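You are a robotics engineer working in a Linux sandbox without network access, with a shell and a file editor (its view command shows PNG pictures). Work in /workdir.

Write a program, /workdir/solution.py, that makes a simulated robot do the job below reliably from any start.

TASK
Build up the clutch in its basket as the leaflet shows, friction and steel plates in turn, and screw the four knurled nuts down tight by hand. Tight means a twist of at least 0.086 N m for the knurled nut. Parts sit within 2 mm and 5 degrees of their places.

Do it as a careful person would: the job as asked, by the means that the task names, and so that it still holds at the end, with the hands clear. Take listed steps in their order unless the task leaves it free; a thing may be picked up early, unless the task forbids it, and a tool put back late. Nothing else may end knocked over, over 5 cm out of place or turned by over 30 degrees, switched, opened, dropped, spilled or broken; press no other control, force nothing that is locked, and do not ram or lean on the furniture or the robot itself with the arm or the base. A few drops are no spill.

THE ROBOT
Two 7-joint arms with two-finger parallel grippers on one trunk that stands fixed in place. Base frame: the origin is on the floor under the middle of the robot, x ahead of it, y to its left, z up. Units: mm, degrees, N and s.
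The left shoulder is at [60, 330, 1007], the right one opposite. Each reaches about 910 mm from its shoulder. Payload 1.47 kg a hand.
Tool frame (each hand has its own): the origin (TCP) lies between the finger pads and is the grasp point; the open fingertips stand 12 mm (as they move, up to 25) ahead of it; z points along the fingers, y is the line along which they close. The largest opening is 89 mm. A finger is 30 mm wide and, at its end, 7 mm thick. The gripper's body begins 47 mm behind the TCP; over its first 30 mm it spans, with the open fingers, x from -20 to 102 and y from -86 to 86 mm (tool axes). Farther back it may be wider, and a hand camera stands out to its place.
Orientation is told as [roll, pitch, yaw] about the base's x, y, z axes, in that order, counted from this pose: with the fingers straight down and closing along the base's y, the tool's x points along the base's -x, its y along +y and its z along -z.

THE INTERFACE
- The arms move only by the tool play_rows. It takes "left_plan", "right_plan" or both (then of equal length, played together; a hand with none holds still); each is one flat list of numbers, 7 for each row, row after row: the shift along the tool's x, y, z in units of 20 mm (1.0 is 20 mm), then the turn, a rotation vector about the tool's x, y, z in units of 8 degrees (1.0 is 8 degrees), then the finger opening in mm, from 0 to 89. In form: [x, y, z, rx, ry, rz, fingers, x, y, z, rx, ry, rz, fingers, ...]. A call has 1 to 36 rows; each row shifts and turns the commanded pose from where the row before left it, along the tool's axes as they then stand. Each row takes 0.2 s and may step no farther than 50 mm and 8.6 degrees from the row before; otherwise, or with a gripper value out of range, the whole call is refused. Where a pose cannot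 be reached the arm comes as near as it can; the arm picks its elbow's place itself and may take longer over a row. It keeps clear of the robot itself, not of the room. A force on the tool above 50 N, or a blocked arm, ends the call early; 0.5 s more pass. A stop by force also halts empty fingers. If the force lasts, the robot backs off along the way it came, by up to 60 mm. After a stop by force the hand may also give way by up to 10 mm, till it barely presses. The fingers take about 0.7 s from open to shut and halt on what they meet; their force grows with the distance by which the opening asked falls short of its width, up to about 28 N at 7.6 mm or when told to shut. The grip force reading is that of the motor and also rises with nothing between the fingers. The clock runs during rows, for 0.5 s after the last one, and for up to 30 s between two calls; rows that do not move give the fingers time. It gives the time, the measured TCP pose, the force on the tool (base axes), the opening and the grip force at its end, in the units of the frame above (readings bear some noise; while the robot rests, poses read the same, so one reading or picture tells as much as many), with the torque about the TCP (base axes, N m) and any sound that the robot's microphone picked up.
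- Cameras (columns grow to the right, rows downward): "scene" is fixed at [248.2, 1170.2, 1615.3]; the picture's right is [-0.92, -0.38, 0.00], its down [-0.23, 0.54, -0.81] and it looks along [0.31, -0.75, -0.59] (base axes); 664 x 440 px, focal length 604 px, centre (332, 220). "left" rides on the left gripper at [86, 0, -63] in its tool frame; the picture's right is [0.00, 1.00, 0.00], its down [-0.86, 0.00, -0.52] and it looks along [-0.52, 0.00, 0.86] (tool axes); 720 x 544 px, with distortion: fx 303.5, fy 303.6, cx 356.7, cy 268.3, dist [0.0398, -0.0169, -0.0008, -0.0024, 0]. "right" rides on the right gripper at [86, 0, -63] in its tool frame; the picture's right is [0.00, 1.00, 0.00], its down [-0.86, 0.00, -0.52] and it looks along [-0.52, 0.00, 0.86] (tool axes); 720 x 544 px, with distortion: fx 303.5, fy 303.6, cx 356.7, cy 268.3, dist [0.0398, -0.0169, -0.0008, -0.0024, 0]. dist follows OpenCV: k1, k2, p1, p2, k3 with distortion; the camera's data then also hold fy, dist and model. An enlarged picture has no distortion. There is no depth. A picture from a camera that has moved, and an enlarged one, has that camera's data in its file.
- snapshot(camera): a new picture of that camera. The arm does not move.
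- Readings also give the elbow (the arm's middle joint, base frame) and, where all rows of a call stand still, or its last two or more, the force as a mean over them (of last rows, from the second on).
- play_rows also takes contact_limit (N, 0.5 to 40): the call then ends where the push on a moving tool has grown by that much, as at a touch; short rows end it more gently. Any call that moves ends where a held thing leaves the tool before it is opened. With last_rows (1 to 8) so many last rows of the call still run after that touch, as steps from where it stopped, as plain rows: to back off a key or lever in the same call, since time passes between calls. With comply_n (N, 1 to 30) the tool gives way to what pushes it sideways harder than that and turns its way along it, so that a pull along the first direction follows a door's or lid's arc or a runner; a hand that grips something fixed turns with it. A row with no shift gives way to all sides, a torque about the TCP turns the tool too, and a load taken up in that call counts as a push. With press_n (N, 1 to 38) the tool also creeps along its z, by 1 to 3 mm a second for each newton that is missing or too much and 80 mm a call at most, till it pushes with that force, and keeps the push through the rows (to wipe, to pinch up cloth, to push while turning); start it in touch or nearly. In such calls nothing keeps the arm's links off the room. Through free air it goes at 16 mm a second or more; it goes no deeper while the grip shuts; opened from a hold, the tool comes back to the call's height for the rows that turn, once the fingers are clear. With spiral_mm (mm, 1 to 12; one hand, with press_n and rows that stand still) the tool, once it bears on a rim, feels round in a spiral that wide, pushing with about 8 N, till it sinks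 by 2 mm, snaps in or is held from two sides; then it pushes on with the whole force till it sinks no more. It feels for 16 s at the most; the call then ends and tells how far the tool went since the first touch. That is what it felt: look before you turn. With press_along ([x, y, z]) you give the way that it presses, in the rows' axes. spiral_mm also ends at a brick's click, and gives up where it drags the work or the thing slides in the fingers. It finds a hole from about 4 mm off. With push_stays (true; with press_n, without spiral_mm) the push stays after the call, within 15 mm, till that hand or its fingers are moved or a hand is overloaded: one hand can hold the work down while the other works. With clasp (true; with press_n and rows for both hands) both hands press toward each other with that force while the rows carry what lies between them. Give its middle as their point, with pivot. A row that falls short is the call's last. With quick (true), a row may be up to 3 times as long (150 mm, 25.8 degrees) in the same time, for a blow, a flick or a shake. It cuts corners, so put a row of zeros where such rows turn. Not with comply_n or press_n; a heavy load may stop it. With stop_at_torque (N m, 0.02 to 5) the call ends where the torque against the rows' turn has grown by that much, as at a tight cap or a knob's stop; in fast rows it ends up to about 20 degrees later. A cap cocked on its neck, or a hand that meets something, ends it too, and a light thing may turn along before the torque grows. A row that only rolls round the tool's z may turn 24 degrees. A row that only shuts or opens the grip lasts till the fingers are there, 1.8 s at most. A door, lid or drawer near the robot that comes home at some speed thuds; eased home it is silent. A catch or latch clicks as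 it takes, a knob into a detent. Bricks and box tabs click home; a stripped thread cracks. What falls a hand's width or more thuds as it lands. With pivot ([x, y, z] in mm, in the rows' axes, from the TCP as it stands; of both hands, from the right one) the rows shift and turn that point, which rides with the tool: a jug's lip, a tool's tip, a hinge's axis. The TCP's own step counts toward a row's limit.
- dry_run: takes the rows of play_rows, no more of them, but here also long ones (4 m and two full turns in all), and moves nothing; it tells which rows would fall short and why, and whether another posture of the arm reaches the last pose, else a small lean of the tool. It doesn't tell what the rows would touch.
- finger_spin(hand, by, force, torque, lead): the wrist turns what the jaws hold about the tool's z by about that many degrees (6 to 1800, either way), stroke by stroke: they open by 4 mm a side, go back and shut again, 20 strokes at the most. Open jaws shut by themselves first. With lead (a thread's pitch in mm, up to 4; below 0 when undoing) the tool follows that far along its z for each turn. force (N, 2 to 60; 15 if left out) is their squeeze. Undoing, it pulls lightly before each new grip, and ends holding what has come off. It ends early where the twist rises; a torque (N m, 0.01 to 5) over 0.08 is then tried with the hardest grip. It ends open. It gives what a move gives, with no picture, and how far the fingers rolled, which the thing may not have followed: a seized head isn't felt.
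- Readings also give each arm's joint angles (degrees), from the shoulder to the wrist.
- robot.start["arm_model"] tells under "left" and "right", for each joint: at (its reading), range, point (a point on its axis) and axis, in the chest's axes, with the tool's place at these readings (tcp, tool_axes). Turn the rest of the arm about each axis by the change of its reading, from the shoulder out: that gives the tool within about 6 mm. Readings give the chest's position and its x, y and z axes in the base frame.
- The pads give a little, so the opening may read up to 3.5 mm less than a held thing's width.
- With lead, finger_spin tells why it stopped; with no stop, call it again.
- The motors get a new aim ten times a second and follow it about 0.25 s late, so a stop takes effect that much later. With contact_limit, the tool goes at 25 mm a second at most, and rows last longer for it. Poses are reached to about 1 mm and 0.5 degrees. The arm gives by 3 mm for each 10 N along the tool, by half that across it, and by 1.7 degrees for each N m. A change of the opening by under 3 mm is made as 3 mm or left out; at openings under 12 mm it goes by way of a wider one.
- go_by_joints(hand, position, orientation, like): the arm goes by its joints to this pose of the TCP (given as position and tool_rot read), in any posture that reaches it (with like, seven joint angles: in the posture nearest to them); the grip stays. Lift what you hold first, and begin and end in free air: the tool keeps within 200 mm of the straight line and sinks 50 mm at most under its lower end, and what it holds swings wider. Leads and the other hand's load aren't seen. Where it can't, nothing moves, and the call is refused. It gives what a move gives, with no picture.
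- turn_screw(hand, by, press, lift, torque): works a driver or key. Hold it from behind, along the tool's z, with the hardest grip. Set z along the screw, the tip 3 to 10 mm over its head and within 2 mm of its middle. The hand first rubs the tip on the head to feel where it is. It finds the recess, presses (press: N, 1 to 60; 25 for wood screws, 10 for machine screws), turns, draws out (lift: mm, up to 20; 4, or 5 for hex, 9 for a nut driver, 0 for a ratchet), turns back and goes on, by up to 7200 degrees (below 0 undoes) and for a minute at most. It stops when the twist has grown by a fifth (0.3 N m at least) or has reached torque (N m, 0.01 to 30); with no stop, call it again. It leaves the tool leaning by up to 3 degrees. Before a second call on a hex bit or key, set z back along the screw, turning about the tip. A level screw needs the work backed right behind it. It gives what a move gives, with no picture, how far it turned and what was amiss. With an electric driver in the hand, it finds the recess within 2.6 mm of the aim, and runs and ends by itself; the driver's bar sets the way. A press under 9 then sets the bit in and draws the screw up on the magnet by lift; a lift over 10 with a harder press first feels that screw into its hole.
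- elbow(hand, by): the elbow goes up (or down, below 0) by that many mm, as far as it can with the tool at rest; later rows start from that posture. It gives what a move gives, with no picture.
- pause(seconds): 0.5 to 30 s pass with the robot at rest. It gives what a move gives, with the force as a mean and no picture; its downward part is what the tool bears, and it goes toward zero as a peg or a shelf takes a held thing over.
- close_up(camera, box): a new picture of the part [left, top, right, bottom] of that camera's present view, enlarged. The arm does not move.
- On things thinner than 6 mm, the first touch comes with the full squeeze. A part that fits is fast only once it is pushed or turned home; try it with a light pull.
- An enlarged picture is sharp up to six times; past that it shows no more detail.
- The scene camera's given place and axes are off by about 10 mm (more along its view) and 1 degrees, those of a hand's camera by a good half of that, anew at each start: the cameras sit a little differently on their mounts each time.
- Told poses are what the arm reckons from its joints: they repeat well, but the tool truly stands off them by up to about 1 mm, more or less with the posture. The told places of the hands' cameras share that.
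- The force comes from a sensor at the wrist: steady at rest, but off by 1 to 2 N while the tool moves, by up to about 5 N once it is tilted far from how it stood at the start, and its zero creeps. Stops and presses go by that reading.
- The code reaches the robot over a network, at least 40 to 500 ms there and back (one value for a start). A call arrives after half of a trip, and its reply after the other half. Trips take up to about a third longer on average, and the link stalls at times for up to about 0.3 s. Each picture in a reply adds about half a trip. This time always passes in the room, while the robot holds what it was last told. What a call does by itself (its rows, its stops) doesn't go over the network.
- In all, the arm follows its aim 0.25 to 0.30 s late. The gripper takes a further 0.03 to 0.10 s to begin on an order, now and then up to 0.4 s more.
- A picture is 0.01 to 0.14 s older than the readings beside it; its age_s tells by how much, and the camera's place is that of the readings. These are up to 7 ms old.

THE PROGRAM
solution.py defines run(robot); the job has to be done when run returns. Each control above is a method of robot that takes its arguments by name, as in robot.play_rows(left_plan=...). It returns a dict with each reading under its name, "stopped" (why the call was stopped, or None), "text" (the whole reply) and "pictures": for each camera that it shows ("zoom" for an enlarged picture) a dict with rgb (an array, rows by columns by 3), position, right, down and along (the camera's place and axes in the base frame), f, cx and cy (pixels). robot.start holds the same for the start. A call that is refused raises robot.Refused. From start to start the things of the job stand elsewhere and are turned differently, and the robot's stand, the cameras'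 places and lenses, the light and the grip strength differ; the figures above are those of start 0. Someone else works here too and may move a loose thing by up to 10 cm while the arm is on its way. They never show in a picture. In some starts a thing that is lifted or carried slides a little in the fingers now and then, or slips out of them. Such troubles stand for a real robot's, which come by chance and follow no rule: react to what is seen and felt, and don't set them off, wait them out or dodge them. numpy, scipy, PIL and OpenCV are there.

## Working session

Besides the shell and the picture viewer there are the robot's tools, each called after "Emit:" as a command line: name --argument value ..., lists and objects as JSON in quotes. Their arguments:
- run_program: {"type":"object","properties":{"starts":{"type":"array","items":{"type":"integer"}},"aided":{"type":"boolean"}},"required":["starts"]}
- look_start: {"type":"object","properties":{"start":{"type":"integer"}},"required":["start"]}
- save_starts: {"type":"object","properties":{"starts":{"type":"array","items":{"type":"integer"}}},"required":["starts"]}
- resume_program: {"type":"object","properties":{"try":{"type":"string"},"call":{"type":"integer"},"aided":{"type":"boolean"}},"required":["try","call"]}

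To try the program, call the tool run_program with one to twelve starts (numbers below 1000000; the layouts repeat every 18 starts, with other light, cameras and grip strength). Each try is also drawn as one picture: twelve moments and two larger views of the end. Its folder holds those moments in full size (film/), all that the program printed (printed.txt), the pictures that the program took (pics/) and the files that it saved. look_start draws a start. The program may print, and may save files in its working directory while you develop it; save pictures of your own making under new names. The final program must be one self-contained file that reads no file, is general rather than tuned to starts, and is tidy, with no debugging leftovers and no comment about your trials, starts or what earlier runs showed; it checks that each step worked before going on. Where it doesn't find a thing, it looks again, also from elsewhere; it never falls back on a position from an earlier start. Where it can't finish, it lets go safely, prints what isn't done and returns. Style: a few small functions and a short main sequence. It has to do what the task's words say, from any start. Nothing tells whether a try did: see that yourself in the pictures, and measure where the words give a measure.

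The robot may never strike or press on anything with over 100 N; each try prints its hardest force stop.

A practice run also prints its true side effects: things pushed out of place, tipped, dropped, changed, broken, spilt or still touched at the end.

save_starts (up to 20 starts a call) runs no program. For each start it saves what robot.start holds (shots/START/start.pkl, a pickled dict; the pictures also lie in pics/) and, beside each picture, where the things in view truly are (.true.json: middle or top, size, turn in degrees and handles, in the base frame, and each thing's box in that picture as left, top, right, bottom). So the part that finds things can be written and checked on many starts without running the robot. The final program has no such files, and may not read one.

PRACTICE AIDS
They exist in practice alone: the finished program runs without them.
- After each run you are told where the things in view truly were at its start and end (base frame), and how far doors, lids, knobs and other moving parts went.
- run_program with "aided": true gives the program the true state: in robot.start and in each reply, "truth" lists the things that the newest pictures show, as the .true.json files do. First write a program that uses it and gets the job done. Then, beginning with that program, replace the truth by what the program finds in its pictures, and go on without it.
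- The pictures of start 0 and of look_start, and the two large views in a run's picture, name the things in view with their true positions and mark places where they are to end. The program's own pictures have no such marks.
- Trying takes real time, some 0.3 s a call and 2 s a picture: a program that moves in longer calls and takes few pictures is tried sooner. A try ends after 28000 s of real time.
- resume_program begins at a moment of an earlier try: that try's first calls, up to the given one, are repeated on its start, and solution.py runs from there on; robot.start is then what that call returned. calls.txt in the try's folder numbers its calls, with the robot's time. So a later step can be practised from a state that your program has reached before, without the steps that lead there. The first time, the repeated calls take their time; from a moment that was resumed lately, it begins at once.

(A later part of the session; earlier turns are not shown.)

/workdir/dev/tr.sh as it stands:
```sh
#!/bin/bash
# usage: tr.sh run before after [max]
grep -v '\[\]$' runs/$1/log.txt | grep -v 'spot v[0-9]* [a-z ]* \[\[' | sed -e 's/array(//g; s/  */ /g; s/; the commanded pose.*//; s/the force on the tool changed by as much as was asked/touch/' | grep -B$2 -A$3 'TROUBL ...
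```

Emit:
run_program --starts '[40,41,42,43,44,45,46,47,48,49,50,51]'

```text
start 40: the program ran to its end; ended at 1730 s after 854 calls; force stops 0; side effects: none; picture: runs/035_start40/film.png
truly, at the start (base frame, mm): clutch hub middle [619.0, 212.0, 769.0], turned -75.0 degrees; friction plate middle [667.0, 366.0, 751.0], turned -64.0 degrees; steel plate middle [590.0, -80.0, 750.0], turned -80.0 degrees; friction plate middle [659.0, 505.0, 751.0], turned -64.0 degrees; steel plate middle [597.0, -219.0, 750.0], turned -66.0 degrees; friction plate middle [811.0, 374.0, 751.0], turned -64.0 degrees; steel plate middle [734.0, -73.0, 750.0], turned -52.0 degrees; friction plate middle [803.0, 514.0, 751.0], turned -64.0 degrees; pressure plate middle [741.0, -212.0, 760.0], turned -77.0 degrees; clutch lifter middle [599.0, 77.0, 755.0], turned -88.0 degrees; clutch spring middle [600.0, 37.0, 770.0], turned -88.0 degrees; clutch spring middle [642.0, 118.0, 770.0], turned -88.0 degrees; clutch spring middle [643.0, 78.0, 770.0], turned -88.0 degrees; clutch spring middle [644.0, 38.0, 770.0], turned -88.0 degrees; knurled nut middle [554.0, 115.0, 765.0], turned -178.0 degrees; knurled nut middle [555.0, 75.0, 765.0], turned -178.0 degrees
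truly, at the end (base frame, mm): clutch hub middle [785.0, 160.0, 805.0], turned -91.0 degrees; friction plate middle [785.0, 160.0, 782.0], turned -46.0 degrees; steel plate middle [785.0, 160.0, 784.0], turned -91.0 degrees; friction plate middle [785.0, 160.0, 786.0], turned -46.0 degrees; steel plate middle [785.0, 160.0, 789.0], turned -60.0 degrees; friction plate middle [785.0, 160.0, 791.0], turned -45.0 degrees; steel plate middle [785.0, 159.0, 794.0], turned -61.0 degrees; friction plate middle [785.0, 160.0, 796.0], turned -45.0 degrees; pressure plate middle [785.0, 160.0, 809.0], turned -91.0 degrees; clutch lifter middle [785.0, 159.0, 795.0], turned -99.0 degrees; clutch spring middle [766.0, 144.0, 815.0], turned -95.0 degrees; clutch spring middle [802.0, 144.0, 815.0], turned -96.0 degrees; clutch spring middle [766.0, 178.0, 815.0], turned -94.0 degrees; clutch spring middle [802.0, 178.0, 815.0], turned -93.0 degrees; knurled nut middle [802.0, 142.0, 834.0], turned 118.0 degrees; knurled nut middle [768.0, 178.0, 834.0], turned 81.0 degrees
Trying again: the left arm was stopped on its way.

start 41: the program ran to its end; ended at 1568 s after 785 calls; force stops 0; side effects: none; picture: runs/035_start41/film.png
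truly, at the start (base frame, mm): clutch hub middle [615.0, 223.0, 769.0], turned -70.0 degrees; friction plate middle [618.0, 362.0, 751.0], turned -67.0 degrees; steel plate middle [635.0, -87.0, 750.0], turned -83.0 degrees; friction plate middle [618.0, 502.0, 751.0], turned -67.0 degrees; steel plate middle [635.0, -227.0, 750.0], turned -69.0 degrees; friction plate middle [762.0, 362.0, 751.0], turned -67.0 degrees; steel plate middle [779.0, -87.0, 750.0], turned -55.0 degrees; friction plate middle [762.0, 502.0, 751.0], turned -67.0 degrees; pressure plate middle [779.0, -227.0, 760.0], turned -80.0 degrees; clutch lifter middle [617.0, 70.0, 755.0], turned -95.0 degrees; clutch spring middle [614.0, 30.0, 770.0], turned -95.0 degrees; clutch spring middle [665.0, 106.0, 770.0], turned -95.0 degrees; clutch spring middle [661.0, 66.0, 770.0], turned -95.0 degrees; clutch spring middle [658.0, 26.0, 770.0], turned -95.0 degrees; knurled nut middle [577.0, 114.0, 765.0], turned 175.0 degrees; knurled nut middle [574.0, 74.0, 765.0], turned 175.0 degrees
truly, at the end (base frame, mm): clutch hub middle [785.0, 160.0, 805.0], turned -90.0 degrees; friction plate middle [785.0, 160.0, 781.0], turned -90.0 degrees; steel plate middle [785.0, 160.0, 784.0], turned -90.0 degrees; friction plate middle [785.0, 160.0, 786.0], turned -45.0 degrees; steel plate middle [785.0, 160.0, 789.0], turned -60.0 degrees; friction plate middle [785.0, 160.0, 791.0], turned -90.0 degrees; steel plate middle [785.0, 160.0, 794.0], turned -60.0 degrees; friction plate middle [785.0, 160.0, 796.0], turned -46.0 degrees; pressure plate middle [785.0, 161.0, 809.0], turned -91.0 degrees; clutch lifter middle [785.0, 160.0, 795.0], turned -115.0 degrees; clutch spring middle [804.0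, 144.0, 815.0], turned -96.0 degrees; clutch spring middle [769.0, 179.0, 815.0], turned -93.0 degrees; clutch spring middle [804.0, 178.0, 815.0], turned -92.0 degrees; clutch spring middle [768.0, 145.0, 815.0], turned -95.0 degrees; knurled nut middle [803.0, 143.0, 834.0], turned 122.0 degrees; knurled nut middle [768.0, 178.0, 834.0], turned 87.0 degrees
Trying again: the left arm was stopped on its way.

start 42: the program ran to its end; ended at 1451 s after 617 calls; force stops 0; side effects: none; picture: runs/035_start42/film.png
truly, at the start (base frame, mm): clutch hub middle [615.0, 223.0, 769.0], turned -70.0 degrees; friction plate middle [618.0, 362.0, 751.0], turned -68.0 degrees; steel plate middle [619.0, -49.0, 750.0], turned -86.0 degrees; friction plate middle [618.0, 502.0, 751.0], turned -68.0 degrees; steel plate middle [613.0, -188.0, 750.0], turned -72.0 degrees; friction plate middle [762.0, 362.0, 751.0], turned -68.0 degrees; steel plate middle [763.0, -56.0, 750.0], turned -58.0 degrees; friction plate middle [762.0, 502.0, 751.0], turned -68.0 degrees; pressure plate middle [756.0, -196.0, 760.0], turned -83.0 degrees; clutch lifter middle [615.0, 88.0, 755.0], turned -90.0 degrees; clutch spring middle [615.0, 48.0, 770.0], turned -90.0 degrees; clutch spring middle [659.0, 128.0, 770.0], turned -90.0 degrees; clutch spring middle [659.0, 88.0, 770.0], turned -90.0 degrees; clutch spring middle [659.0, 48.0, 770.0], turned -90.0 degrees; knurled nut middle [571.0, 128.0, 765.0], turned 180.0 degrees; knurled nut middle [571.0, 88.0, 765.0], turned 180.0 degrees
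truly, at the end (base frame, mm): clutch hub middle [785.0, 159.0, 805.0], turned -90.0 degrees; friction plate middle [785.0, 159.0, 782.0], turned -45.0 degrees; steel plate middle [785.0, 159.0, 784.0], turned -90.0 degrees; friction plate middle [785.0, 159.0, 787.0], turned -45.0 degrees; steel plate middle [785.0, 159.0, 789.0], turned -61.0 degrees; friction plate middle [785.0, 159.0, 792.0], turned -45.0 degrees; steel plate middle [785.0, 160.0, 795.0], turned -60.0 degrees; friction plate middle [785.0, 159.0, 797.0], turned -45.0 degrees; pressure plate middle [756.0, -196.0, 760.0], turned -83.0 degrees; clutch lifter middle [791.0, 137.0, 788.0], turned -99.0 degrees; clutch spring middle [615.0, 48.0, 770.0], turned -90.0 degrees; clutch spring middle [659.0, 128.0, 770.0], turned -90.0 degrees; clutch spring middle [659.0, 88.0, 770.0], turned -90.0 degrees; clutch spring middle [659.0, 48.0, 770.0], turned -90.0 degrees; knurled nut middle [571.0, 128.0, 765.0], turned -180.0 degrees; knurled nut middle [571.0, 88.0, 765.0], turned -180.0 degrees
Trying again: the left arm was stopped on its way.
Trying again: no lifter was found.
Trying again: no lifter was found.
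Trying again: no lifter was found.
Trying again: no lifter was found.
Not done: the lifter and all after it, because the lifter could not be seated.

start 43: the program ran to its end; ended at 1559 s after 796 calls; force stops 0; side effects: none; picture: runs/035_start43/film.png
truly, at the start (base frame, mm): clutch hub middle [615.0, 223.0, 769.0], turned -70.0 degrees; friction plate middle [618.0, 362.0, 751.0], turned -67.0 degrees; steel plate middle [630.0, -59.0, 750.0], turned -84.0 degrees; friction plate middle [618.0, 502.0, 751.0], turned -67.0 degrees; steel plate middle [628.0, -199.0, 750.0], turned -70.0 degrees; friction plate middle [762.0, 362.0, 751.0], turned -67.0 degrees; steel plate middle [774.0, -61.0, 750.0], turned -56.0 degrees; friction plate middle [762.0, 502.0, 751.0], turned -67.0 degrees; pressure plate middle [772.0, -201.0, 760.0], turned -81.0 degrees; clutch lifter middle [589.0, 78.0, 755.0], turned -92.0 degrees; clutch spring middle [588.0, 38.0, 770.0], turned -92.0 degrees; clutch spring middle [635.0, 116.0, 770.0], turned -92.0 degrees; clutch spring middle [633.0, 76.0, 770.0], turned -92.0 degrees; clutch spring middle [632.0, 36.0, 770.0], turned -92.0 degrees; knurled nut middle [547.0, 119.0, 765.0], turned 178.0 degrees; knurled nut middle [545.0, 79.0, 765.0], turned 178.0 degrees
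truly, at the end (base frame, mm): clutch hub middle [785.0, 160.0, 805.0], turned -92.0 degrees; friction plate middle [785.0, 160.0, 782.0], turned -91.0 degrees; steel plate middle [785.0, 160.0, 784.0], turned -91.0 degrees; friction plate middle [785.0, 160.0, 786.0], turned -46.0 degrees; steel plate middle [785.0, 160.0, 789.0], turned -60.0 degrees; friction plate middle [785.0, 160.0, 791.0], turned -91.0 degrees; steel plate middle [785.0, 160.0, 794.0], turned -61.0 degrees; friction plate middle [785.0, 160.0, 796.0], turned -45.0 degrees; pressure plate middle [785.0, 160.0, 809.0], turned -91.0 degrees; clutch lifter middle [785.0, 160.0, 795.0], turned -123.0 degrees; clutch spring middle [802.0, 141.0, 815.0], turned -96.0 degrees; clutch spring middle [768.0, 176.0, 815.0], turned -93.0 degrees; clutch spring middle [803.0, 177.0, 815.0], turned -94.0 degrees; clutch spring middle [766.0, 142.0, 815.0], turned -92.0 degrees; knurled nut middle [802.0, 142.0, 834.0], turned 114.0 degrees; knurled nut middle [768.0, 178.0, 834.0], turned 84.0 degrees
Trying again: the hub is no longer held as it was taken.

start 44: the program ran to its end; ended at 1616 s after 756 calls; force stops 0; side effects: none; picture: runs/035_start44/film.png
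truly, at the start (base frame, mm): clutch hub middle [607.0, 218.0, 769.0], turned -72.0 degrees; friction plate middle [618.0, 362.0, 751.0], turned -68.0 degrees; steel plate middle [676.0, -61.0, 750.0], turned -101.0 degrees; friction plate middle [618.0, 502.0, 751.0], turned -68.0 degrees; steel plate middle [632.0, -194.0, 750.0], turned -87.0 degrees; friction plate middle [762.0, 362.0, 751.0], turned -68.0 degrees; steel plate middle [813.0, -106.0, 750.0], turned -73.0 degrees; friction plate middle [762.0, 502.0, 751.0], turned -68.0 degrees; pressure plate middle [769.0, -239.0, 760.0], turned -98.0 degrees; clutch lifter middle [620.0, 75.0, 755.0], turned -91.0 degrees; clutch spring middle [619.0, 35.0, 770.0], turned -91.0 degrees; clutch spring middle [665.0, 114.0, 770.0], turned -91.0 degrees; clutch spring middle [664.0, 74.0, 770.0], turned -91.0 degrees; clutch spring middle [663.0, 34.0, 770.0], turned -91.0 degrees; knurled nut middle [577.0, 116.0, 765.0], turned 179.0 degrees; knurled nut middle [576.0, 76.0, 765.0], turned 179.0 degrees
truly, at the end (base frame, mm): clutch hub middle [785.0, 160.0, 805.0], turned -91.0 degrees; friction plate middle [785.0, 160.0, 782.0], turned -46.0 degrees; steel plate middle [785.0, 160.0, 784.0], turned -91.0 degrees; friction plate middle [785.0, 160.0, 786.0], turned -46.0 degrees; steel plate middle [785.0, 160.0, 789.0], turned -61.0 degrees; friction plate middle [785.0, 160.0, 791.0], turned -91.0 degrees; steel plate middle [785.0, 159.0, 794.0], turned -60.0 degrees; friction plate middle [785.0, 160.0, 796.0], turned -91.0 degrees; pressure plate middle [785.0, 160.0, 809.0], turned -91.0 degrees; clutch lifter middle [785.0, 160.0, 795.0], turned -61.0 degrees; clutch spring middle [803.0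, 142.0, 815.0], turned -93.0 degrees; clutch spring middle [768.0, 179.0, 815.0], turned -94.0 degrees; clutch spring middle [803.0, 178.0, 815.0], turned -91.0 degrees; clutch spring middle [767.0, 144.0, 815.0], turned -96.0 degrees; knurled nut middle [802.0, 142.0, 834.0], turned 115.0 degrees; knurled nut middle [768.0, 178.0, 834.0], turned 72.0 degrees

start 45: the program ran to its end; ended at 2400 s after 1067 calls; force stops 0; side effects: none; picture: runs/035_start45/film.png
truly, at the start (base frame, mm): clutch hub middle [615.0, 223.0, 769.0], turned -70.0 degrees; friction plate middle [611.0, 368.0, 751.0], turned -70.0 degrees; steel plate middle [637.0, -58.0, 750.0], turned -95.0 degrees; friction plate middle [617.0, 508.0, 751.0], turned -70.0 degrees; steel plate middle [608.0, -195.0, 750.0], turned -81.0 degrees; friction plate middle [755.0, 362.0, 751.0], turned -70.0 degrees; steel plate middle [778.0, -87.0, 750.0], turned -67.0 degrees; friction plate middle [761.0, 502.0, 751.0], turned -70.0 degrees; pressure plate middle [749.0, -224.0, 760.0], turned -92.0 degrees; clutch lifter middle [615.0, 88.0, 755.0], turned -90.0 degrees; clutch spring middle [615.0, 48.0, 770.0], turned -90.0 degrees; clutch spring middle [659.0, 128.0, 770.0], turned -90.0 degrees; clutch spring middle [659.0, 88.0, 770.0], turned -90.0 degrees; clutch spring middle [659.0, 48.0, 770.0], turned -90.0 degrees; knurled nut middle [571.0, 128.0, 765.0], turned 180.0 degrees; knurled nut middle [571.0, 88.0, 765.0], turned 180.0 degrees
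truly, at the end (base frame, mm): clutch hub middle [785.0, 160.0, 805.0], turned -92.0 degrees; friction plate middle [785.0, 160.0, 782.0], turned -46.0 degrees; steel plate middle [785.0, 160.0, 784.0], turned -91.0 degrees; friction plate middle [785.0, 160.0, 786.0], turned -46.0 degrees; steel plate middle [785.0, 160.0, 789.0], turned -60.0 degrees; friction plate middle [785.0, 160.0, 791.0], turned -46.0 degrees; friction plate middle [785.0, 160.0, 796.0], turned -46.0 degrees; pressure plate middle [785.0, 160.0, 809.0], turned -91.0 degrees; clutch lifter middle [785.0, 159.0, 795.0], turned -59.0 degrees; clutch spring middle [804.0, 141.0, 815.0], turned -99.0 degrees; clutch spring middle [769.0, 177.0, 815.0], turned -95.0 degrees; clutch spring middle [804.0, 176.0, 815.0], turned -98.0 degrees; clutch spring middle [767.0, 142.0, 815.0], turned -96.0 degrees; knurled nut middle [802.0, 141.0, 834.0], turned 117.0 degrees; knurled nut middle [767.0, 142.0, 834.0], turned 98.0 degrees; knurled nut middle [768.0, 178.0, 834.0], turned 106.0 degrees
Trying again: the fingers did not close on the nut.

start 46: the program ran to its end; ended at 1787 s after 852 calls; force stops 0; side effects: none; picture: runs/035_start46/film.png
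truly, at the start (base frame, mm): clutch hub middle [634.0, 212.0, 769.0], turned -75.0 degrees; friction plate middle [622.0, 365.0, 751.0], turned -64.0 degrees; steel plate middle [639.0, -55.0, 750.0], turned -95.0 degrees; friction plate middle [613.0, 505.0, 751.0], turned -64.0 degrees; steel plate middle [610.0, -192.0, 750.0], turned -81.0 degrees; friction plate middle [765.0, 374.0, 751.0], turned -64.0 degrees; steel plate middle [780.0, -85.0, 750.0], turned -67.0 degrees; friction plate middle [757.0, 513.0, 751.0], turned -64.0 degrees; pressure plate middle [751.0, -222.0, 760.0], turned -92.0 degrees; clutch lifter middle [625.0, 77.0, 755.0], turned -90.0 degrees; clutch spring middle [625.0, 37.0, 770.0], turned -90.0 degrees; clutch spring middle [669.0, 117.0, 770.0], turned -90.0 degrees; clutch spring middle [669.0, 77.0, 770.0], turned -90.0 degrees; clutch spring middle [669.0, 37.0, 770.0], turned -90.0 degrees; knurled nut middle [581.0, 117.0, 765.0], turned 180.0 degrees; knurled nut middle [581.0, 77.0, 765.0], turned 180.0 degrees
truly, at the end (base frame, mm): clutch hub middle [785.0, 160.0, 805.0], turned -91.0 degrees; friction plate middle [785.0, 160.0, 781.0], turned -46.0 degrees; steel plate middle [785.0, 159.0, 784.0], turned -92.0 degrees; friction plate middle [785.0, 159.0, 786.0], turned -46.0 degrees; steel plate middle [785.0, 159.0, 789.0], turned -62.0 degrees; friction plate middle [785.0, 160.0, 791.0], turned -46.0 degrees; steel plate middle [785.0, 160.0, 794.0], turned -62.0 degrees; friction plate middle [785.0, 160.0, 796.0], turned -46.0 degrees; pressure plate middle [785.0, 160.0, 809.0], turned -91.0 degrees; clutch lifter middle [785.0, 160.0, 795.0], turned -59.0 degrees; clutch spring middle [803.0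, 143.0, 815.0], turned -92.0 degrees; clutch spring middle [768.0, 177.0, 815.0], turned -93.0 degrees; clutch spring middle [803.0, 178.0, 815.0], turned -92.0 degrees; clutch spring middle [767.0, 143.0, 815.0], turned -97.0 degrees; knurled nut middle [767.0, 142.0, 834.0], turned 93.0 degrees; knurled nut middle [803.0, 142.0, 834.0], turned 117.0 degrees
Trying again: the part does not go in.
Trying again: the fingers did not close on the nut.

start 47: the program ran to its end; ended at 1577 s after 794 calls; force stops 0; side effects: none; picture: runs/035_start47/film.png
truly, at the start (base frame, mm): clutch hub middle [617.0, 225.0, 769.0], turned -79.0 degrees; friction plate middle [611.0, 372.0, 751.0], turned -66.0 degrees; steel plate middle [655.0, -66.0, 750.0], turned -95.0 degrees; friction plate middle [607.0, 512.0, 751.0], turned -66.0 degrees; steel plate middle [625.0, -203.0, 750.0], turned -81.0 degrees; friction plate middle [754.0, 375.0, 751.0], turned -66.0 degrees; steel plate middle [796.0, -96.0, 750.0], turned -67.0 degrees; friction plate middle [751.0, 515.0, 751.0], turned -66.0 degrees; pressure plate middle [766.0, -233.0, 760.0], turned -92.0 degrees; clutch lifter middle [634.0, 75.0, 755.0], turned -91.0 degrees; clutch spring middle [634.0, 35.0, 770.0], turned -91.0 degrees; clutch spring middle [679.0, 114.0, 770.0], turned -91.0 degrees; clutch spring middle [678.0, 74.0, 770.0], turned -91.0 degrees; clutch spring middle [678.0, 34.0, 770.0], turned -91.0 degrees; knurled nut middle [591.0, 116.0, 765.0], turned 179.0 degrees; knurled nut middle [590.0, 76.0, 765.0], turned 179.0 degrees
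truly, at the end (base frame, mm): clutch hub middle [785.0, 160.0, 805.0], turned -92.0 degrees; friction plate middle [785.0, 160.0, 782.0], turned -46.0 degrees; steel plate middle [785.0, 160.0, 784.0], turned -91.0 degrees; friction plate middle [785.0, 160.0, 786.0], turned -45.0 degrees; steel plate middle [785.0, 159.0, 789.0], turned -61.0 degrees; friction plate middle [785.0, 160.0, 791.0], turned -46.0 degrees; steel plate middle [785.0, 160.0, 794.0], turned -61.0 degrees; friction plate middle [785.0, 160.0, 796.0], turned -46.0 degrees; pressure plate middle [785.0, 160.0, 809.0], turned -91.0 degrees; clutch lifter middle [785.0, 159.0, 795.0], turned -60.0 degrees; clutch spring middle [803.0, 142.0, 815.0], turned -96.0 degrees; clutch spring middle [768.0, 178.0, 815.0], turned -94.0 degrees; clutch spring middle [803.0, 177.0, 815.0], turned -93.0 degrees; clutch spring middle [766.0, 144.0, 815.0], turned -93.0 degrees; knurled nut middle [802.0, 141.0, 834.0], turned 115.0 degrees; knurled nut middle [768.0, 178.0, 834.0], turned 83.0 degrees
Trying again: the left arm was stopped on its way.

start 48: the program ran to its end; ended at 1514 s after 777 calls; force stops 0; side effects: none; picture: runs/035_start48/film.png
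truly, at the start (base frame, mm): clutch hub middle [615.0, 223.0, 769.0], turned -70.0 degrees; friction plate middle [614.0, 369.0, 751.0], turned -74.0 degrees; steel plate middle [619.0, -69.0, 750.0], turned -90.0 degrees; friction plate middle [629.0, 508.0, 751.0], turned -74.0 degrees; steel plate middle [602.0, -208.0, 750.0], turned -76.0 degrees; friction plate middle [758.0, 354.0, 751.0], turned -74.0 degrees; steel plate middle [762.0, -86.0, 750.0], turned -62.0 degrees; friction plate middle [772.0, 493.0, 751.0], turned -74.0 degrees; pressure plate middle [745.0, -225.0, 760.0], turned -87.0 degrees; clutch lifter middle [594.0, 80.0, 755.0], turned -90.0 degrees; clutch spring middle [594.0, 40.0, 770.0], turned -90.0 degrees; clutch spring middle [638.0, 120.0, 770.0], turned -90.0 degrees; clutch spring middle [638.0, 80.0, 770.0], turned -90.0 degrees; clutch spring middle [638.0, 40.0, 770.0], turned -90.0 degrees; knurled nut middle [550.0, 120.0, 765.0], turned -180.0 degrees; knurled nut middle [550.0, 80.0, 765.0], turned -180.0 degrees
truly, at the end (base frame, mm): clutch hub middle [785.0, 160.0, 805.0], turned -91.0 degrees; friction plate middle [785.0, 160.0, 781.0], turned -91.0 degrees; steel plate middle [785.0, 160.0, 784.0], turned -91.0 degrees; friction plate middle [785.0, 160.0, 786.0], turned -91.0 degrees; steel plate middle [785.0, 160.0, 789.0], turned -60.0 degrees; friction plate middle [785.0, 160.0, 791.0], turned -90.0 degrees; steel plate middle [785.0, 160.0, 794.0], turned -60.0 degrees; friction plate middle [785.0, 160.0, 796.0], turned -46.0 degrees; pressure plate middle [785.0, 160.0, 809.0], turned -91.0 degrees; clutch lifter middle [785.0, 160.0, 795.0], turned -59.0 degrees; clutch spring middle [802.0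, 144.0, 815.0], turned -92.0 degrees; clutch spring middle [768.0, 178.0, 815.0], turned -93.0 degrees; clutch spring middle [803.0, 178.0, 815.0], turned -92.0 degrees; clutch spring middle [768.0, 143.0, 815.0], turned -97.0 degrees; knurled nut middle [802.0, 142.0, 834.0], turned 118.0 degrees; knurled nut middle [768.0, 178.0, 834.0], turned 84.0 degrees

start 49: the program ran to its end; ended at 1604 s after 830 calls; force stops 0; side effects: none; picture: runs/035_start49/film.png
truly, at the start (base frame, mm): clutch hub middle [615.0, 223.0, 769.0], turned -70.0 degrees; friction plate middle [618.0, 368.0, 751.0], turned -71.0 degrees; steel plate middle [608.0, -86.0, 750.0], turned -75.0 degrees; friction plate middle [626.0, 508.0, 751.0], turned -71.0 degrees; steel plate middle [627.0, -225.0, 750.0], turned -61.0 degrees; friction plate middle [761.0, 359.0, 751.0], turned -71.0 degrees; steel plate middle [751.0, -67.0, 750.0], turned -47.0 degrees; friction plate middle [770.0, 498.0, 751.0], turned -71.0 degrees; pressure plate middle [770.0, -206.0, 760.0], turned -72.0 degrees; clutch lifter middle [592.0, 87.0, 755.0], turned -90.0 degrees; clutch spring middle [592.0, 47.0, 770.0], turned -90.0 degrees; clutch spring middle [637.0, 127.0, 770.0], turned -90.0 degrees; clutch spring middle [636.0, 87.0, 770.0], turned -90.0 degrees; clutch spring middle [636.0, 47.0, 770.0], turned -90.0 degrees; knurled nut middle [549.0, 127.0, 765.0], turned 180.0 degrees; knurled nut middle [548.0, 87.0, 765.0], turned 180.0 degrees
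truly, at the end (base frame, mm): clutch hub middle [785.0, 160.0, 805.0], turned -92.0 degrees; friction plate middle [785.0, 160.0, 782.0], turned -91.0 degrees; steel plate middle [785.0, 160.0, 784.0], turned -91.0 degrees; friction plate middle [785.0, 160.0, 786.0], turned -91.0 degrees; steel plate middle [785.0, 159.0, 789.0], turned -60.0 degrees; friction plate middle [785.0, 160.0, 791.0], turned -91.0 degrees; steel plate middle [785.0, 160.0, 794.0], turned -61.0 degrees; friction plate middle [785.0, 160.0, 796.0], turned -91.0 degrees; pressure plate middle [785.0, 160.0, 809.0], turned -91.0 degrees; clutch lifter middle [785.0, 159.0, 795.0], turned -60.0 degrees; clutch spring middle [804.0, 142.0, 815.0], turned -94.0 degrees; clutch spring middle [768.0, 176.0, 815.0], turned -95.0 degrees; clutch spring middle [804.0, 178.0, 815.0], turned -103.0 degrees; clutch spring middle [767.0, 141.0, 815.0], turned -97.0 degrees; knurled nut middle [802.0, 141.0, 834.0], turned 117.0 degrees; knurled nut middle [768.0, 178.0, 834.0], turned 70.0 degrees

start 50: the program ran to its end; ended at 1758 s after 791 calls; force stops 0; side effects: none; picture: runs/035_start50/film.png
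truly, at the start (base frame, mm): clutch hub middle [631.0, 213.0, 769.0], turned -77.0 degrees; friction plate middle [624.0, 365.0, 751.0], turned -66.0 degrees; steel plate middle [602.0, -83.0, 750.0], turned -75.0 degrees; friction plate middle [620.0, 505.0, 751.0], turned -66.0 degrees; steel plate middle [621.0, -222.0, 750.0], turned -61.0 degrees; friction plate middle [768.0, 369.0, 751.0], turned -66.0 degrees; steel plate middle [744.0, -63.0, 750.0], turned -47.0 degrees; friction plate middle [764.0, 509.0, 751.0], turned -66.0 degrees; pressure plate middle [764.0, -202.0, 760.0], turned -72.0 degrees; clutch lifter middle [587.0, 78.0, 755.0], turned -88.0 degrees; clutch spring middle [589.0, 38.0, 770.0], turned -88.0 degrees; clutch spring middle [630.0, 119.0, 770.0], turned -88.0 degrees; clutch spring middle [631.0, 79.0, 770.0], turned -88.0 degrees; clutch spring middle [633.0, 39.0, 770.0], turned -88.0 degrees; knurled nut middle [542.0, 116.0, 765.0], turned -178.0 degrees; knurled nut middle [543.0, 76.0, 765.0], turned -178.0 degrees
truly, at the end (base frame, mm): clutch hub middle [785.0, 160.0, 805.0], turned -92.0 degrees; friction plate middle [785.0, 160.0, 782.0], turned -46.0 degrees; steel plate middle [785.0, 160.0, 784.0], turned -91.0 degrees; friction plate middle [785.0, 160.0, 786.0], turned -46.0 degrees; steel plate middle [785.0, 160.0, 789.0], turned -61.0 degrees; friction plate middle [785.0, 159.0, 791.0], turned -45.0 degrees; steel plate middle [785.0, 160.0, 794.0], turned -61.0 degrees; friction plate middle [785.0, 160.0, 796.0], turned -46.0 degrees; pressure plate middle [785.0, 160.0, 809.0], turned -91.0 degrees; clutch lifter middle [785.0, 160.0, 795.0], turned -58.0 degrees; clutch spring middle [803.0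, 143.0, 815.0], turned -95.0 degrees; clutch spring middle [767.0, 178.0, 815.0], turned -95.0 degrees; clutch spring middle [802.0, 177.0, 815.0], turned -93.0 degrees; clutch spring middle [767.0, 142.0, 815.0], turned -93.0 degrees; knurled nut middle [802.0, 142.0, 834.0], turned 118.0 degrees; knurled nut middle [768.0, 178.0, 834.0], turned 83.0 degrees

start 51: the program ran to its end; ended at 1711 s after 837 calls; force stops 0; side effects: none; picture: runs/035_start51/film.png
truly, at the start (base frame, mm): clutch hub middle [626.0, 222.0, 769.0], turned -84.0 degrees; friction plate middle [624.0, 368.0, 751.0], turned -69.0 degrees; steel plate middle [640.0, -56.0, 750.0], turned -91.0 degrees; friction plate middle [628.0, 508.0, 751.0], turned -69.0 degrees; steel plate middle [620.0, -194.0, 750.0], turned -77.0 degrees; friction plate middle [768.0, 364.0, 751.0], turned -69.0 degrees; steel plate middle [783.0, -76.0, 750.0], turned -63.0 degrees; friction plate middle [772.0, 504.0, 751.0], turned -69.0 degrees; pressure plate middle [763.0, -215.0, 760.0], turned -88.0 degrees; clutch lifter middle [609.0, 80.0, 755.0], turned -93.0 degrees; clutch spring middle [607.0, 40.0, 770.0], turned -93.0 degrees; clutch spring middle [655.0, 118.0, 770.0], turned -93.0 degrees; clutch spring middle [653.0, 78.0, 770.0], turned -93.0 degrees; clutch spring middle [651.0, 38.0, 770.0], turned -93.0 degrees; knurled nut middle [567.0, 122.0, 765.0], turned 177.0 degrees; knurled nut middle [565.0, 82.0, 765.0], turned 177.0 degrees
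truly, at the end (base frame, mm): clutch hub middle [785.0, 160.0, 805.0], turned -92.0 degrees; friction plate middle [785.0, 160.0, 782.0], turned -91.0 degrees; steel plate middle [785.0, 160.0, 784.0], turned -91.0 degrees; friction plate middle [785.0, 160.0, 786.0], turned -91.0 degrees; steel plate middle [785.0, 160.0, 789.0], turned -62.0 degrees; friction plate middle [785.0, 160.0, 791.0], turned -91.0 degrees; steel plate middle [785.0, 160.0, 794.0], turned -62.0 degrees; friction plate middle [785.0, 160.0, 796.0], turned -91.0 degrees; pressure plate middle [785.0, 160.0, 809.0], turned -91.0 degrees; clutch lifter middle [785.0, 160.0, 795.0], turned -113.0 degrees; clutch spring middle [802.0, 142.0, 815.0], turned -90.0 degrees; clutch spring middle [767.0, 179.0, 815.0], turned -94.0 degrees; clutch spring middle [803.0, 177.0, 815.0], turned -92.0 degrees; clutch spring middle [767.0, 143.0, 815.0], turned -95.0 degrees; knurled nut middle [802.0, 142.0, 834.0], turned 109.0 degrees; knurled nut middle [768.0, 178.0, 834.0], turned 91.0 degrees
Trying again: the part does not go in.
Trying again: the left arm was stopped on its way.
```

```bash
cd /workdir; for s in 40 41 42 43; do echo "#### $s"; dev/tr.sh 035_start$s 5 6 16 170; done
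```

```text
#### 40
[ 240 395.3] near v62 spring [[600, 37], [641, 118], [642, 79], [644, 39]]
[ 240 395.3] near v62 nut [[553, 116], [554, 76], [597, 117], [556, 36]]
[ 242 405.0] l lower [43.1] -> 0.5 [594.7 90.5 789.3 -75.1 7.8] err [-0.42 0.04 0.44] F [ 0.1 0.1 -0.1] w 23.6 0.1
[ 244 407.4] l jaws [0.0] -> 15.6 [594.7 90.8 786.1 -75. 8.12] err [-0.21 0.32 0.38] F [ 0.5 -0.1 0.4] w 15.6 27.9
[ 246 410.1] STOP stopped in row 4 (left hand): the held thing left the tool
[ 246 410.1] !! TROUBLE the left arm was stopped on its way
[ 247 411.6] l jaws [22.0] -> 22.0 [595.3 90.9 894.6 -74.9 8.11] err [0.38 0.46 1.45] F [0.1 0.1 0.2] w 22.0 0.1
[ 248 412.8] untwist from [ 21. 21.9 1. 99.7 7.9 54.1 -57.4] [594.9 91.1 906.6 -74.9 8.11]
[ 250 416.9] untwist to [ 23.9 -3. -28.3 114.4 -1.3 68.1 -3.9] [520.2 369.7 999.9 0. 0.22]
[ 260 450.0] spot v66 lifter [] off [0.32, 0.25]
[ 262 452.0] spot v67 lifter [] off [0.37, 0.2]
[ 264 454.5] spot v68 lifter [] off [0.42, 0.23]
#### 41
[ 531 981.1] posture 110 ('nut', False, [570.11, 35.17, 757.51, -0. , 0. ])) [0.83, 0.81, 0.57]
[ 532 981.1] near v111 nut [[570, 35], [570, 35]]
[ 534 988.4] l lower [42.5] -> -0.1 [564.8 31.7 790.4 31. 16. ] err [ 0.48 -0.1 -0.09] F [ 0.5 -0.4 -0.3] w 25.0 0.0
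[ 536 990.9] l jaws [0.0] -> 15.6 [564.4 31.5 787.1 31. 16. ] err [ 0.09 -0.18 -0.36] F [ 1. -0.2 -0.3] w 15.6 27.5
[ 537 992.4] STOP stopped in row 3 (left hand): the held thing left the tool
[ 537 992.4] !! TROUBLE the left arm was stopped on its way
[ 538 993.9] l jaws [22.0] -> 21.8 [564.5 31.5 807.1 31. 16. ] err [ 0.19 -0.18 -0.33] F [ 0.5 -0.4 -0.3] w 21.8 0.1
[ 539 995.3] untwist from [ 19.5 29.8 17. 105.3 -33.8 44.2 89.1] [564.3 31.9 819.5 31. 16. ]
[ 541 1000.4] untwist to [ 6.7 -2.5 -11.5 114.3 -0.1 68.4 -4.7] [520. 369.4 999.5 0. 0.45]
[ 551 1026.5] spot v115 nut [] off [0.38, 0.24]
[ 553 1028.5] spot v116 nut [] off [0.34, 0.3]
[ 555 1031.0] spot v117 nut [] off [0.33, 0.32]
#### 42
[ 235 374.4] near v62 nut [[571, 88], [571, 48], [615, 127], [571, 128]]
[ 237 384.2] l lower [43.1] -> 0.5 [611.5 100.4 789.7 -74.7 8. ] err [-0.01 -0.2 0.45] F [-0.3 -0.4 0. ] w 24.5 0.1
[ 239 386.8] l jaws [0.0] -> 16.0 [611.9 100.5 786.6 -75.2 8. ] err [ 0.33 -0.28 0.5 ] F [ 0.1 -0.6 0.3] w 16.0 27.8
[ 243 391.6] in_hand v63 lifter [786.07 159.32 851.67 30.05 1.25] moved(tool) [-0.15 -0.24 0.4 0.68 0. ] 0.72 w 16.0 
[ 244 392.9] STOP stopped in row 4 (left hand): the held thing left the tool
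[ 244 392.9] !! TROUBLE the left arm was stopped on its way
[ 245 394.5] l jaws [22.0] -> 22.0 [776.8 169.2 866.6 -45.1 7.81] err [ 0.27 0.6 -0.01] F [-0.2 -0.3 -0.1] w 22.0 0.0
[ 246 395.9] untwist from [ 8.6 60.9 7. 40.3 -1.5 72.7 -33.1] [777.1 169.3 878.5 -45.1 7.81]
[ 247 397.7] TEXT left hand out of reach, approached as far as the arm can: row 2 (row 2: the arm is stretched; short by 24.0 mm and 0.0 degrees)
[ 248 401.0] untwist to [ 9.9 -2.7 -14.6 114.3 -0.5 68.4 -4.3] [ 519.9 369.9 1000.2 0.3 0.22]
[ 258 432.9] spot v67 lifter [] off [0.28, 0.26]
[ 260 435.6] spot v68 lifter [] off [0.21, 0.16]
--
[ 312 607.1] posture 90 None [0.08, 0.07, 0.0]
[ 314 612.1] posture 91 None [0.21, 0.17, 0.07]
[ 316 615.9] posture 92 None [0.19, 0.06, 0.05]
#### 43
[ 44 70.5] == the hub real 164
[ 46 78.4] spot v20 basket [[784.25, 159.56, 778.01, -0.27, 0. ]), [784.25, 159.56, 778.01, -0.27, 0. ])] off [-0.42 0.29 0.29] [0.86, 0.86]
[ 48 81.1] spot v21 hub [[614.56, 222.6 , 740.42, 19.74, 0. ]), [614.56, 222.6 , 740.42, 19.74, 0. ])] off [ 0.38 -0.39 0.46] [0.84, 0.84]
[ 50 85.9] l lower [33.0] -> 0.2 [613.4 223.6 796.5 -25.1 11.9] err [0.33 0.36 0.23] F [ 0.2 0. -0.2] w 75.2 0.1
[ 52 88.5] l jaws [0.0] -> 56.0 [612.9 223.7 793.2 -25.1 11.9] err [-0.33 0.43 -0.04] F [ 0.5 0. -0.1] w 56.0 28.0
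[ 56 95.3] !! TROUBLE the hub is no longer held as it was taken
[ 56 95.3] in_hand FAILED 22 [0.16, 0.13, 0.16, 0.19, 0.17, 0.19] w 55.3 
[ 57 97.8] STOP stopped in row 8 (left hand): the held thing left the tool
[ 57 97.8] !! TROUBLE the left arm was stopped on its way
[ 58 99.6] l jaws [62.0] -> 62.3 [612.9 223.5 834. -25.2 11.9] err [-0.32 0.25 0.23] F [ 0. -0.2 0.1] w 62.3 0.1
[ 59 100.8] untwist from [ 20.1 19.6 -10.3 116.8 11.8 32.9 -23.8] [612.4 223.4 846.1 -25.3 11.9]
[ 61 104.4] untwist to [ 14.3 -2.8 -18.8 114.3 -1. 68.2 -4.1] [ 520.8 369.7 1001.1 0.1 0.1]
[ 71 132.7] spot v26 hub [] off [0.15]
[ 73 134.8] spot v27 hub [] off [0.2, 0.18, 0.14]
[ 75 137.9] spot v28 hub [] off [0.21, 0.2, 0.16]
```

View /workdir/runs/035_start44/film.png

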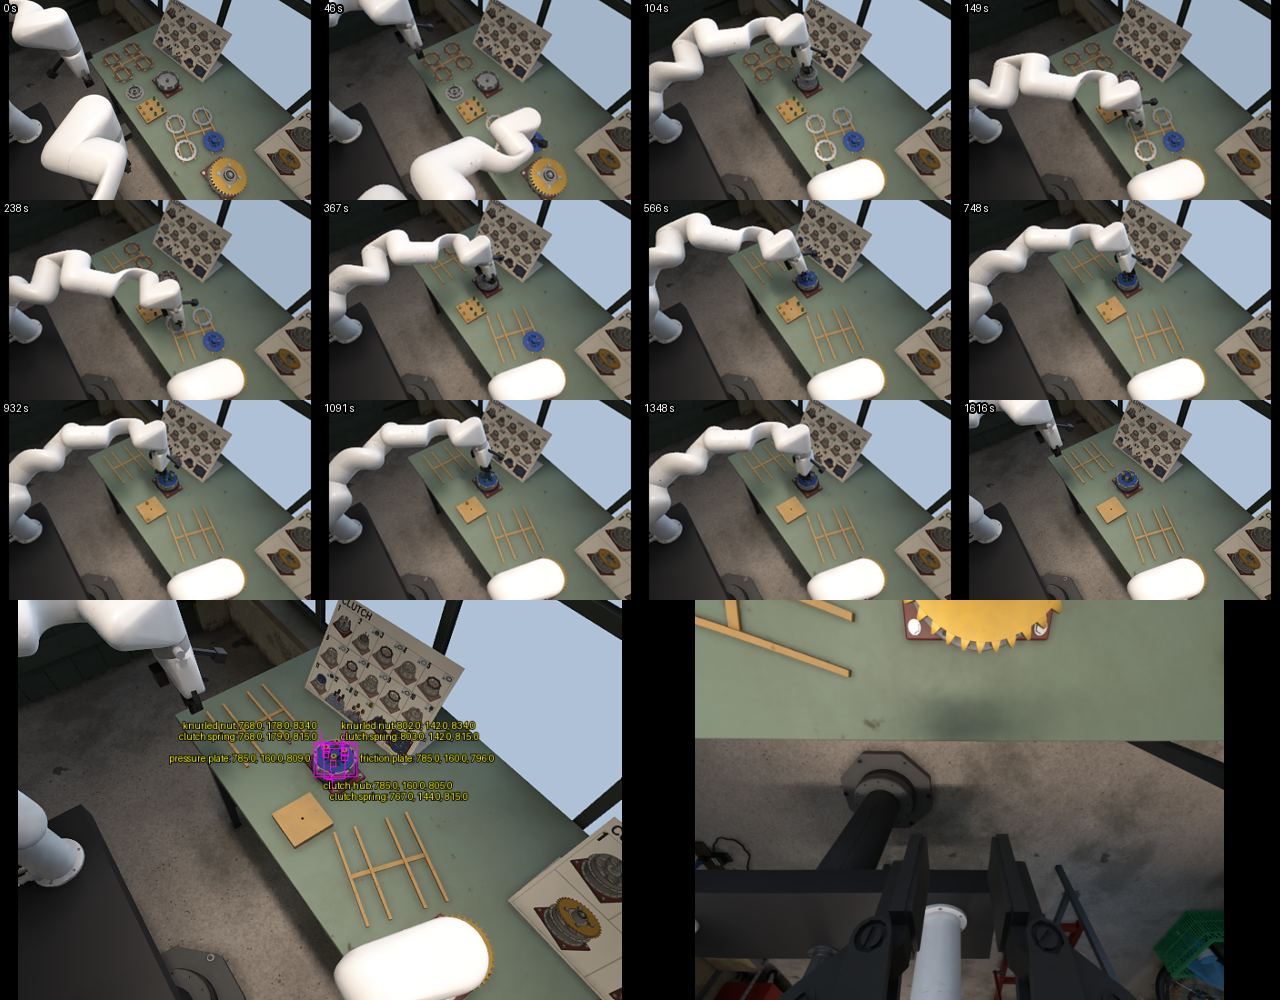

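```bash
cd /workdir; for s in 45 46 47 51; do echo "#### $s"; dev/tr.sh 035_start$s 9 3 34 175; done
```

```text
#### 45
[ 489 1027.6] twist 0.059 [803.03 141.46 833.22] grip 22.5 
[ 490 1029.2] l jaws [22.0] -> 21.6 [798.9 147.9 855.7 -56.7 18.3] err [ 0. 0.21 -0.69] F [-0.3 0.3 -0.7] w 21.6 0.0
[ 493 1033.7] spot v101 nut [[802.97, 141.56, 827.17, 0. , 0. ]), [802.99, 141.59, 827.58, -0. , 0. ])] off [-0.06 0.1 1.86] [0.65, 0.52]
[ 493 1033.7] == nut 2 real 2303
[ 495 1036.3] spot v102 stud [[768.18, 177.51, 832.81, -0. , 0. ]), [768.18, 177.51, 832.81, -0. , 0. ])] off [0.51 0.26 0. ] [0.87, 0.84]
[ 497 1039.7] posture 103 ('nut', False, [571.19, 87.7 , 757.57, -0. , 0. ])) [0.76, 0.71, 0.59]
[ 498 1039.7] near v104 nut [[615, 128], [571, 48], [571, 88], [571, 88]]
[ 500 1048.8] l lower [40.0] -> -0.0 [570. 84.9 791.7 48.8 6. ] err [ 0.51 -0.83 -0.09] F [ 0.2 0.4 -0.2] w 24.8 0.1
[ 502 1052.1] l jaws [0.0] -> 0.0 [569.3 85.8 788.4 48.8 6. ] err [-0.23 0.02 0.12] F [ 0.2 0.4 -0.3] w 0.0 18.7
[ 502 1052.1] !! TROUBLE the fingers did not close on the nut
[ 503 1054.1] l jaws [22.0] -> 22.0 [569.3 85.8 788.4 48.8 6. ] err [-0.23 0.02 0.12] F [ 0.3 0.2 -0.2] w 22.0 0.1
[ 504 1055.8] untwist from [ 12.7 30.5 16.2 106.1 -20.1 44.6 89.9] [570.1 86.2 800.1 48.8 6. ]
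[ 506 1060.8] untwist to [ 4.7 -3. -9.5 115.1 -0.4 67.4 -4.5] [520.4 370.1 999.4 0.2 0.51]
#### 46
[ 75 130.8] l lower [30.5, 6.0] -> 28.0 [786. 159.3 854.6 -45. 12. ] err [0.56 0.46 0.14] F [-1.2 0.2 -0.1] w 56.0 27.8
[ 77 133.6] STOP stopped in row 3 (left hand): touch
[ 77 133.6] l lower [29.3, 6.0] -> 28.4 [785.6 160.2 855. -45.1 12.3] err [-0.45 -0.86 0.01] F [-1. -1.4 -1.1] w 56.0 27.6
[ 79 136.6] STOP stopped in row 3 (left hand): touch
[ 79 136.6] l lower [29.7, 6.0] -> 27.0 [784.3 160.1 853.6 -45.2 12.53] err [-0.03 0.88 0.22] F [-1.3 0. 0. ] w 56.0 28.1
[ 84 144.0] STOP stopped in row 3 (left hand): touch
[ 84 144.0] l lower [28.7, 6.0] -> 28.1 [786.1 158.9 854.7 -45. 12.41] err [-0.49 -0.13 -0.15] F [-1.2 0.4 0. ] w 56.0 27.7
[ 89 151.5] STOP stopped in row 3 (left hand): touch
[ 89 151.5] l lower [29.6, 6.0] -> 25.4 [783.9 160.5 852. -45. 12.31] err [-0.2 -0.87 0.19] F [-2.4 0.1 -0.7] w 56.0 27.7
[ 89 151.5] !! TROUBLE the part does not go in
[ 91 157.0] l lower [37.6] -> 0.2 [634.9 211.8 795.6 -30.5 11.81] err [ 0.76 -0.32 0.17] F [ 0.4 -0.5 -0.1] w 56.0 28.1
[ 93 159.6] l jaws [62.0] -> 62.5 [634.7 212.3 792. -30.5 12.1] err [ 0.75 -0.03 0.1 ] F [0.2 0.2 0.1] w 62.5 0.1
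[ 94 161.2] untwist from [ 14.7 27.8 -4. 111.8 11.8 29.5 -28.9] [634.4 212.2 804.2 -30.5 12.1]
--
[ 439 736.3] l lower [26.5, 3.0] -> -0.1 [761.4 144. 849.3 -14.7 16.61] err [ 0.11 -0.03 -0.18] F [ 0.5 -0.9 0.2] w 14.5 27.6
[ 440 737.8] l jaws [21.0] -> 20.8 [761.4 143.9 849.4 -14.7 16.61] err [ 0.11 -0.13 -0.08] F [ 0.4 -0.8 0.2] w 20.8 0.0
[ 443 741.1] spot v104 spring [[768.35, 142.29, 806.5 , -0. , 0. ]), [768.51, 142.33, 803.36, -0. , 0. ])] off [0.13 0.14 3.33] [0.59, 0.56]
[ 443 741.1] == nut 1 real 1117
[ 445 743.0] spot v105 stud [[803.66, 142.1 , 833.67, -0. , 0. ]), [803.66, 142.09, 833.67, -0. , 0. ])] off [-0.25 0.07 0. ] [0.85, 0.83, 0.27]
[ 447 745.8] posture 106 ('nut', False, [582.19, 117.43, 757.59, -0. , 0. ])) [0.83, 0.81, 0.79]
[ 448 745.8] near v107 nut [[626, 117], [582, 77], [582, 117], [582, 117]]
[ 450 753.4] l lower [43.0] -> 0.7 [575. 115.1 790.7 18.4 18.1] err [-0. 0.05 0.64] F [ 0.6 -0.4 0.1] w 23.5 0.0
[ 452 756.0] l jaws [0.0] -> 0.0 [575.2 115. 787.6 18.4 18.1] err [ 0.15 -0.06 0.26] F [ 0.5 -0.4 0.5] w 0.0 22.6
[ 452 756.0] !! TROUBLE the fingers did not close on the nut
[ 453 757.6] l jaws [22.0] -> 22.0 [575.2 115. 787.7 18.4 18.1] err [ 0.15 -0.06 0.36] F [ 0.6 -0.3 0.4] w 22.0 0.0
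[ 454 758.9] untwist from [ 10.5 24.8 14.7 118.5 -39.2 29.1 74.8] [574.6 115.4 799.9 18.4 18.1]
[ 456 763.2] untwist to [ -1.6 -2.5 -3.5 114.3 0.1 68.3 -4.7] [520. 371. 999.4 0.4 0.22]
#### 47
[ 37 49.6] spot v16 steel plate [[ 620.39, -202.98, 737.74, 8.92, 0. ]), [ 620.39, -202.98, 737.74, 8.92, 0. ])] off [ 0.2 -0.63 -0.21] [0.94, 0.94]
[ 37 49.6] find_mount [ 1.83 -1.61 -11.31 0.03 -0.01 0.27] [ 624.76 -204.65 748.21 8.65 0. ] 0.95
[ 44 69.8] == the hub real 138
[ 46 77.6] spot v20 basket [[784.44, 160.72, 777.98, 0.01, 0. ]), [784.44, 160.72, 777.98, 0.01, 0. ])] off [-0.23 -0.4 0.28] [0.84, 0.84]
[ 48 80.3] spot v21 hub [[616.27, 226.31, 740.41, 11.3 , 0. ]), [616.27, 226.31, 740.41, 11.3 , 0. ])] off [-0.08 0.44 -0.78] [0.87, 0.87]
[ 50 85.3] l lower [33.0] -> -0.2 [615.1 227.1 796. -33.3 12. ] err [ 0.14 -0.27 -0.14] F [-0.1 -0.3 0.2] w 75.1 0.0
[ 52 87.5] l jaws [0.0] -> 56.0 [615.1 226.7 793.1 -33.8 12. ] err [ 0.08 -0.39 -0.12] F [ 0.9 -0.1 -0.1] w 56.0 27.6
[ 55 91.4] STOP stopped in row 4 (left hand): the held thing left the tool
[ 55 91.4] TEXT heard: thud
[ 55 91.4] !! TROUBLE the left arm was stopped on its way
[ 56 93.0] l jaws [62.0] -> 62.0 [694.7 196.1 905.7 -39.2 11.8] err [0.28 0.06 0.19] F [-0.2 -0.5 -0.1] w 62.0 0.0
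[ 57 94.4] untwist from [ 18. 29.8 -9.8 87.9 13.4 52.9 -36.6] [694.3 196.2 917.8 -39.2 11.8]
[ 59 97.2] untwist to [ 16.2 -2.9 -20.8 114.7 -0.9 68. -4.2] [519.5 370.3 999.3 0.1 0.22]
#### 51
[ 72 122.4] l lower [28.8, 6.0] -> 27.7 [785. 159.5 855.7 -44.9 12.1] err [ 0.13 0.61 -0.14] F [ 0.2 0.6 -2.1] w 55.9 27.4
[ 77 129.6] STOP stopped in row 3 (left hand): touch
[ 77 129.6] l lower [29.0, 6.0] -> 27.7 [785.2 159.7 855.7 -44.9 11.7] err [-0.67 -0.58 0.12] F [-1.8 -0.9 -0.8] w 55.9 27.6
[ 81 135.4] STOP stopped in row 3 (left hand): touch
[ 81 135.4] l lower [29.0, 6.0] -> 27.2 [784.8 159.5 855.2 -45. 12.21] err [0.68 0.7 0.09] F [-1.1 0.7 -0.3] w 55.9 27.9
[ 86 142.6] STOP stopped in row 2 (left hand): touch
[ 86 142.6] l lower [28.7, 6.0] -> 28.2 [786.2 158.6 856.2 -45. 12.11] err [ 0.57 -0.44 -0.02] F [-0.4 0.5 -1.9] w 55.9 27.4
[ 89 146.8] STOP stopped in row 3 (left hand): touch
[ 89 146.8] l lower [29.6, 6.0] -> 26.2 [783.7 160.8 854.2 -44.9 12.2] err [-0.31 0.07 0.07] F [-0.1 0.3 -1.8] w 55.9 27.8
[ 89 146.8] !! TROUBLE the part does not go in
[ 91 152.4] l lower [37.0] -> 0.2 [625.4 221.9 796.6 -39.2 11.7] err [-0.09 -0.41 0.23] F [ 0.1 0.4 -2.1] w 55.9 27.7
[ 93 155.0] l jaws [62.0] -> 62.4 [625.9 222.7 793.6 -39.2 12.2] err [0.01 0.07 0.68] F [0. 0.4 0.1] w 62.4 0.1
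[ 94 156.3] untwist from [ 26.1 27.6 -17.4 112.9 25.9 32.2 -48.8] [625.7 223. 805. -39.2 12.2]
--
[ 575 1098.1] l jaws [22.0] -> 21.6 [766.9 180.1 857.8 -63.1 6.1] err [ 0.02 -0.19 0.05] F [ 0.5 0. -0.5] w 21.6 0.0
[ 578 1102.5] spot v117 nut [[768.33, 177.97, 828.09, -0. , 0. ]), [768.32, 178. , 827.68, -0. , 0. ])] off [ 0.35 -0.06 1.98] [0.57, 0.53]
[ 578 1102.5] == nut 3 real 2468
[ 580 1104.3] spot v118 stud [[803.72, 176.79, 833.61, -0. , 0. ]), [803.72, 176.79, 833.61, -0. , 0. ])] off [ 0.53 -0.38 0. ] [0.85, 0.84]
[ 582 1107.5] posture 119 ('nut', False, [563.54, 42.01, 757.87, 0. , 0. ])) [0.75, 0.73, 0.72]
[ 583 1107.5] near v120 nut [[564, 42], [564, 42]]
[ 585 1114.9] l lower [42.5] -> -0.5 [557.8 38.9 790.2 31. 15.9] err [-0.02 0.47 -0.46] F [ 0.1 0.1 -0.9] w 24.8 0.1
[ 587 1117.3] l jaws [0.0] -> 15.6 [557.8 38.6 787.4 31. 15.9] err [ 0.05 0.1 -0.44] F [ 0.2 -0.2 -0.7] w 15.6 27.4
[ 589 1120.0] STOP stopped in row 3 (left hand): the held thing left the tool
[ 589 1120.0] !! TROUBLE the left arm was stopped on its way
[ 590 1121.5] l jaws [22.0] -> 22.1 [557.2 38. 881.8 30.9 15.9] err [-0.55 -0.5 0.01] F [-0.1 0. -1.2] w 22.1 0.1
[ 591 1123.0] untwist from [ 17.8 21.3 19.3 104.9 -27.7 51.7 83.3] [557.4 37.9 894.7 31. 15.9]
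[ 593 1127.0] untwist to [ 30.8 -3.4 -35.1 114.6 -2.1 68.3 -3.5] [518.6 371.7 999.2 -0. 0.1]
```

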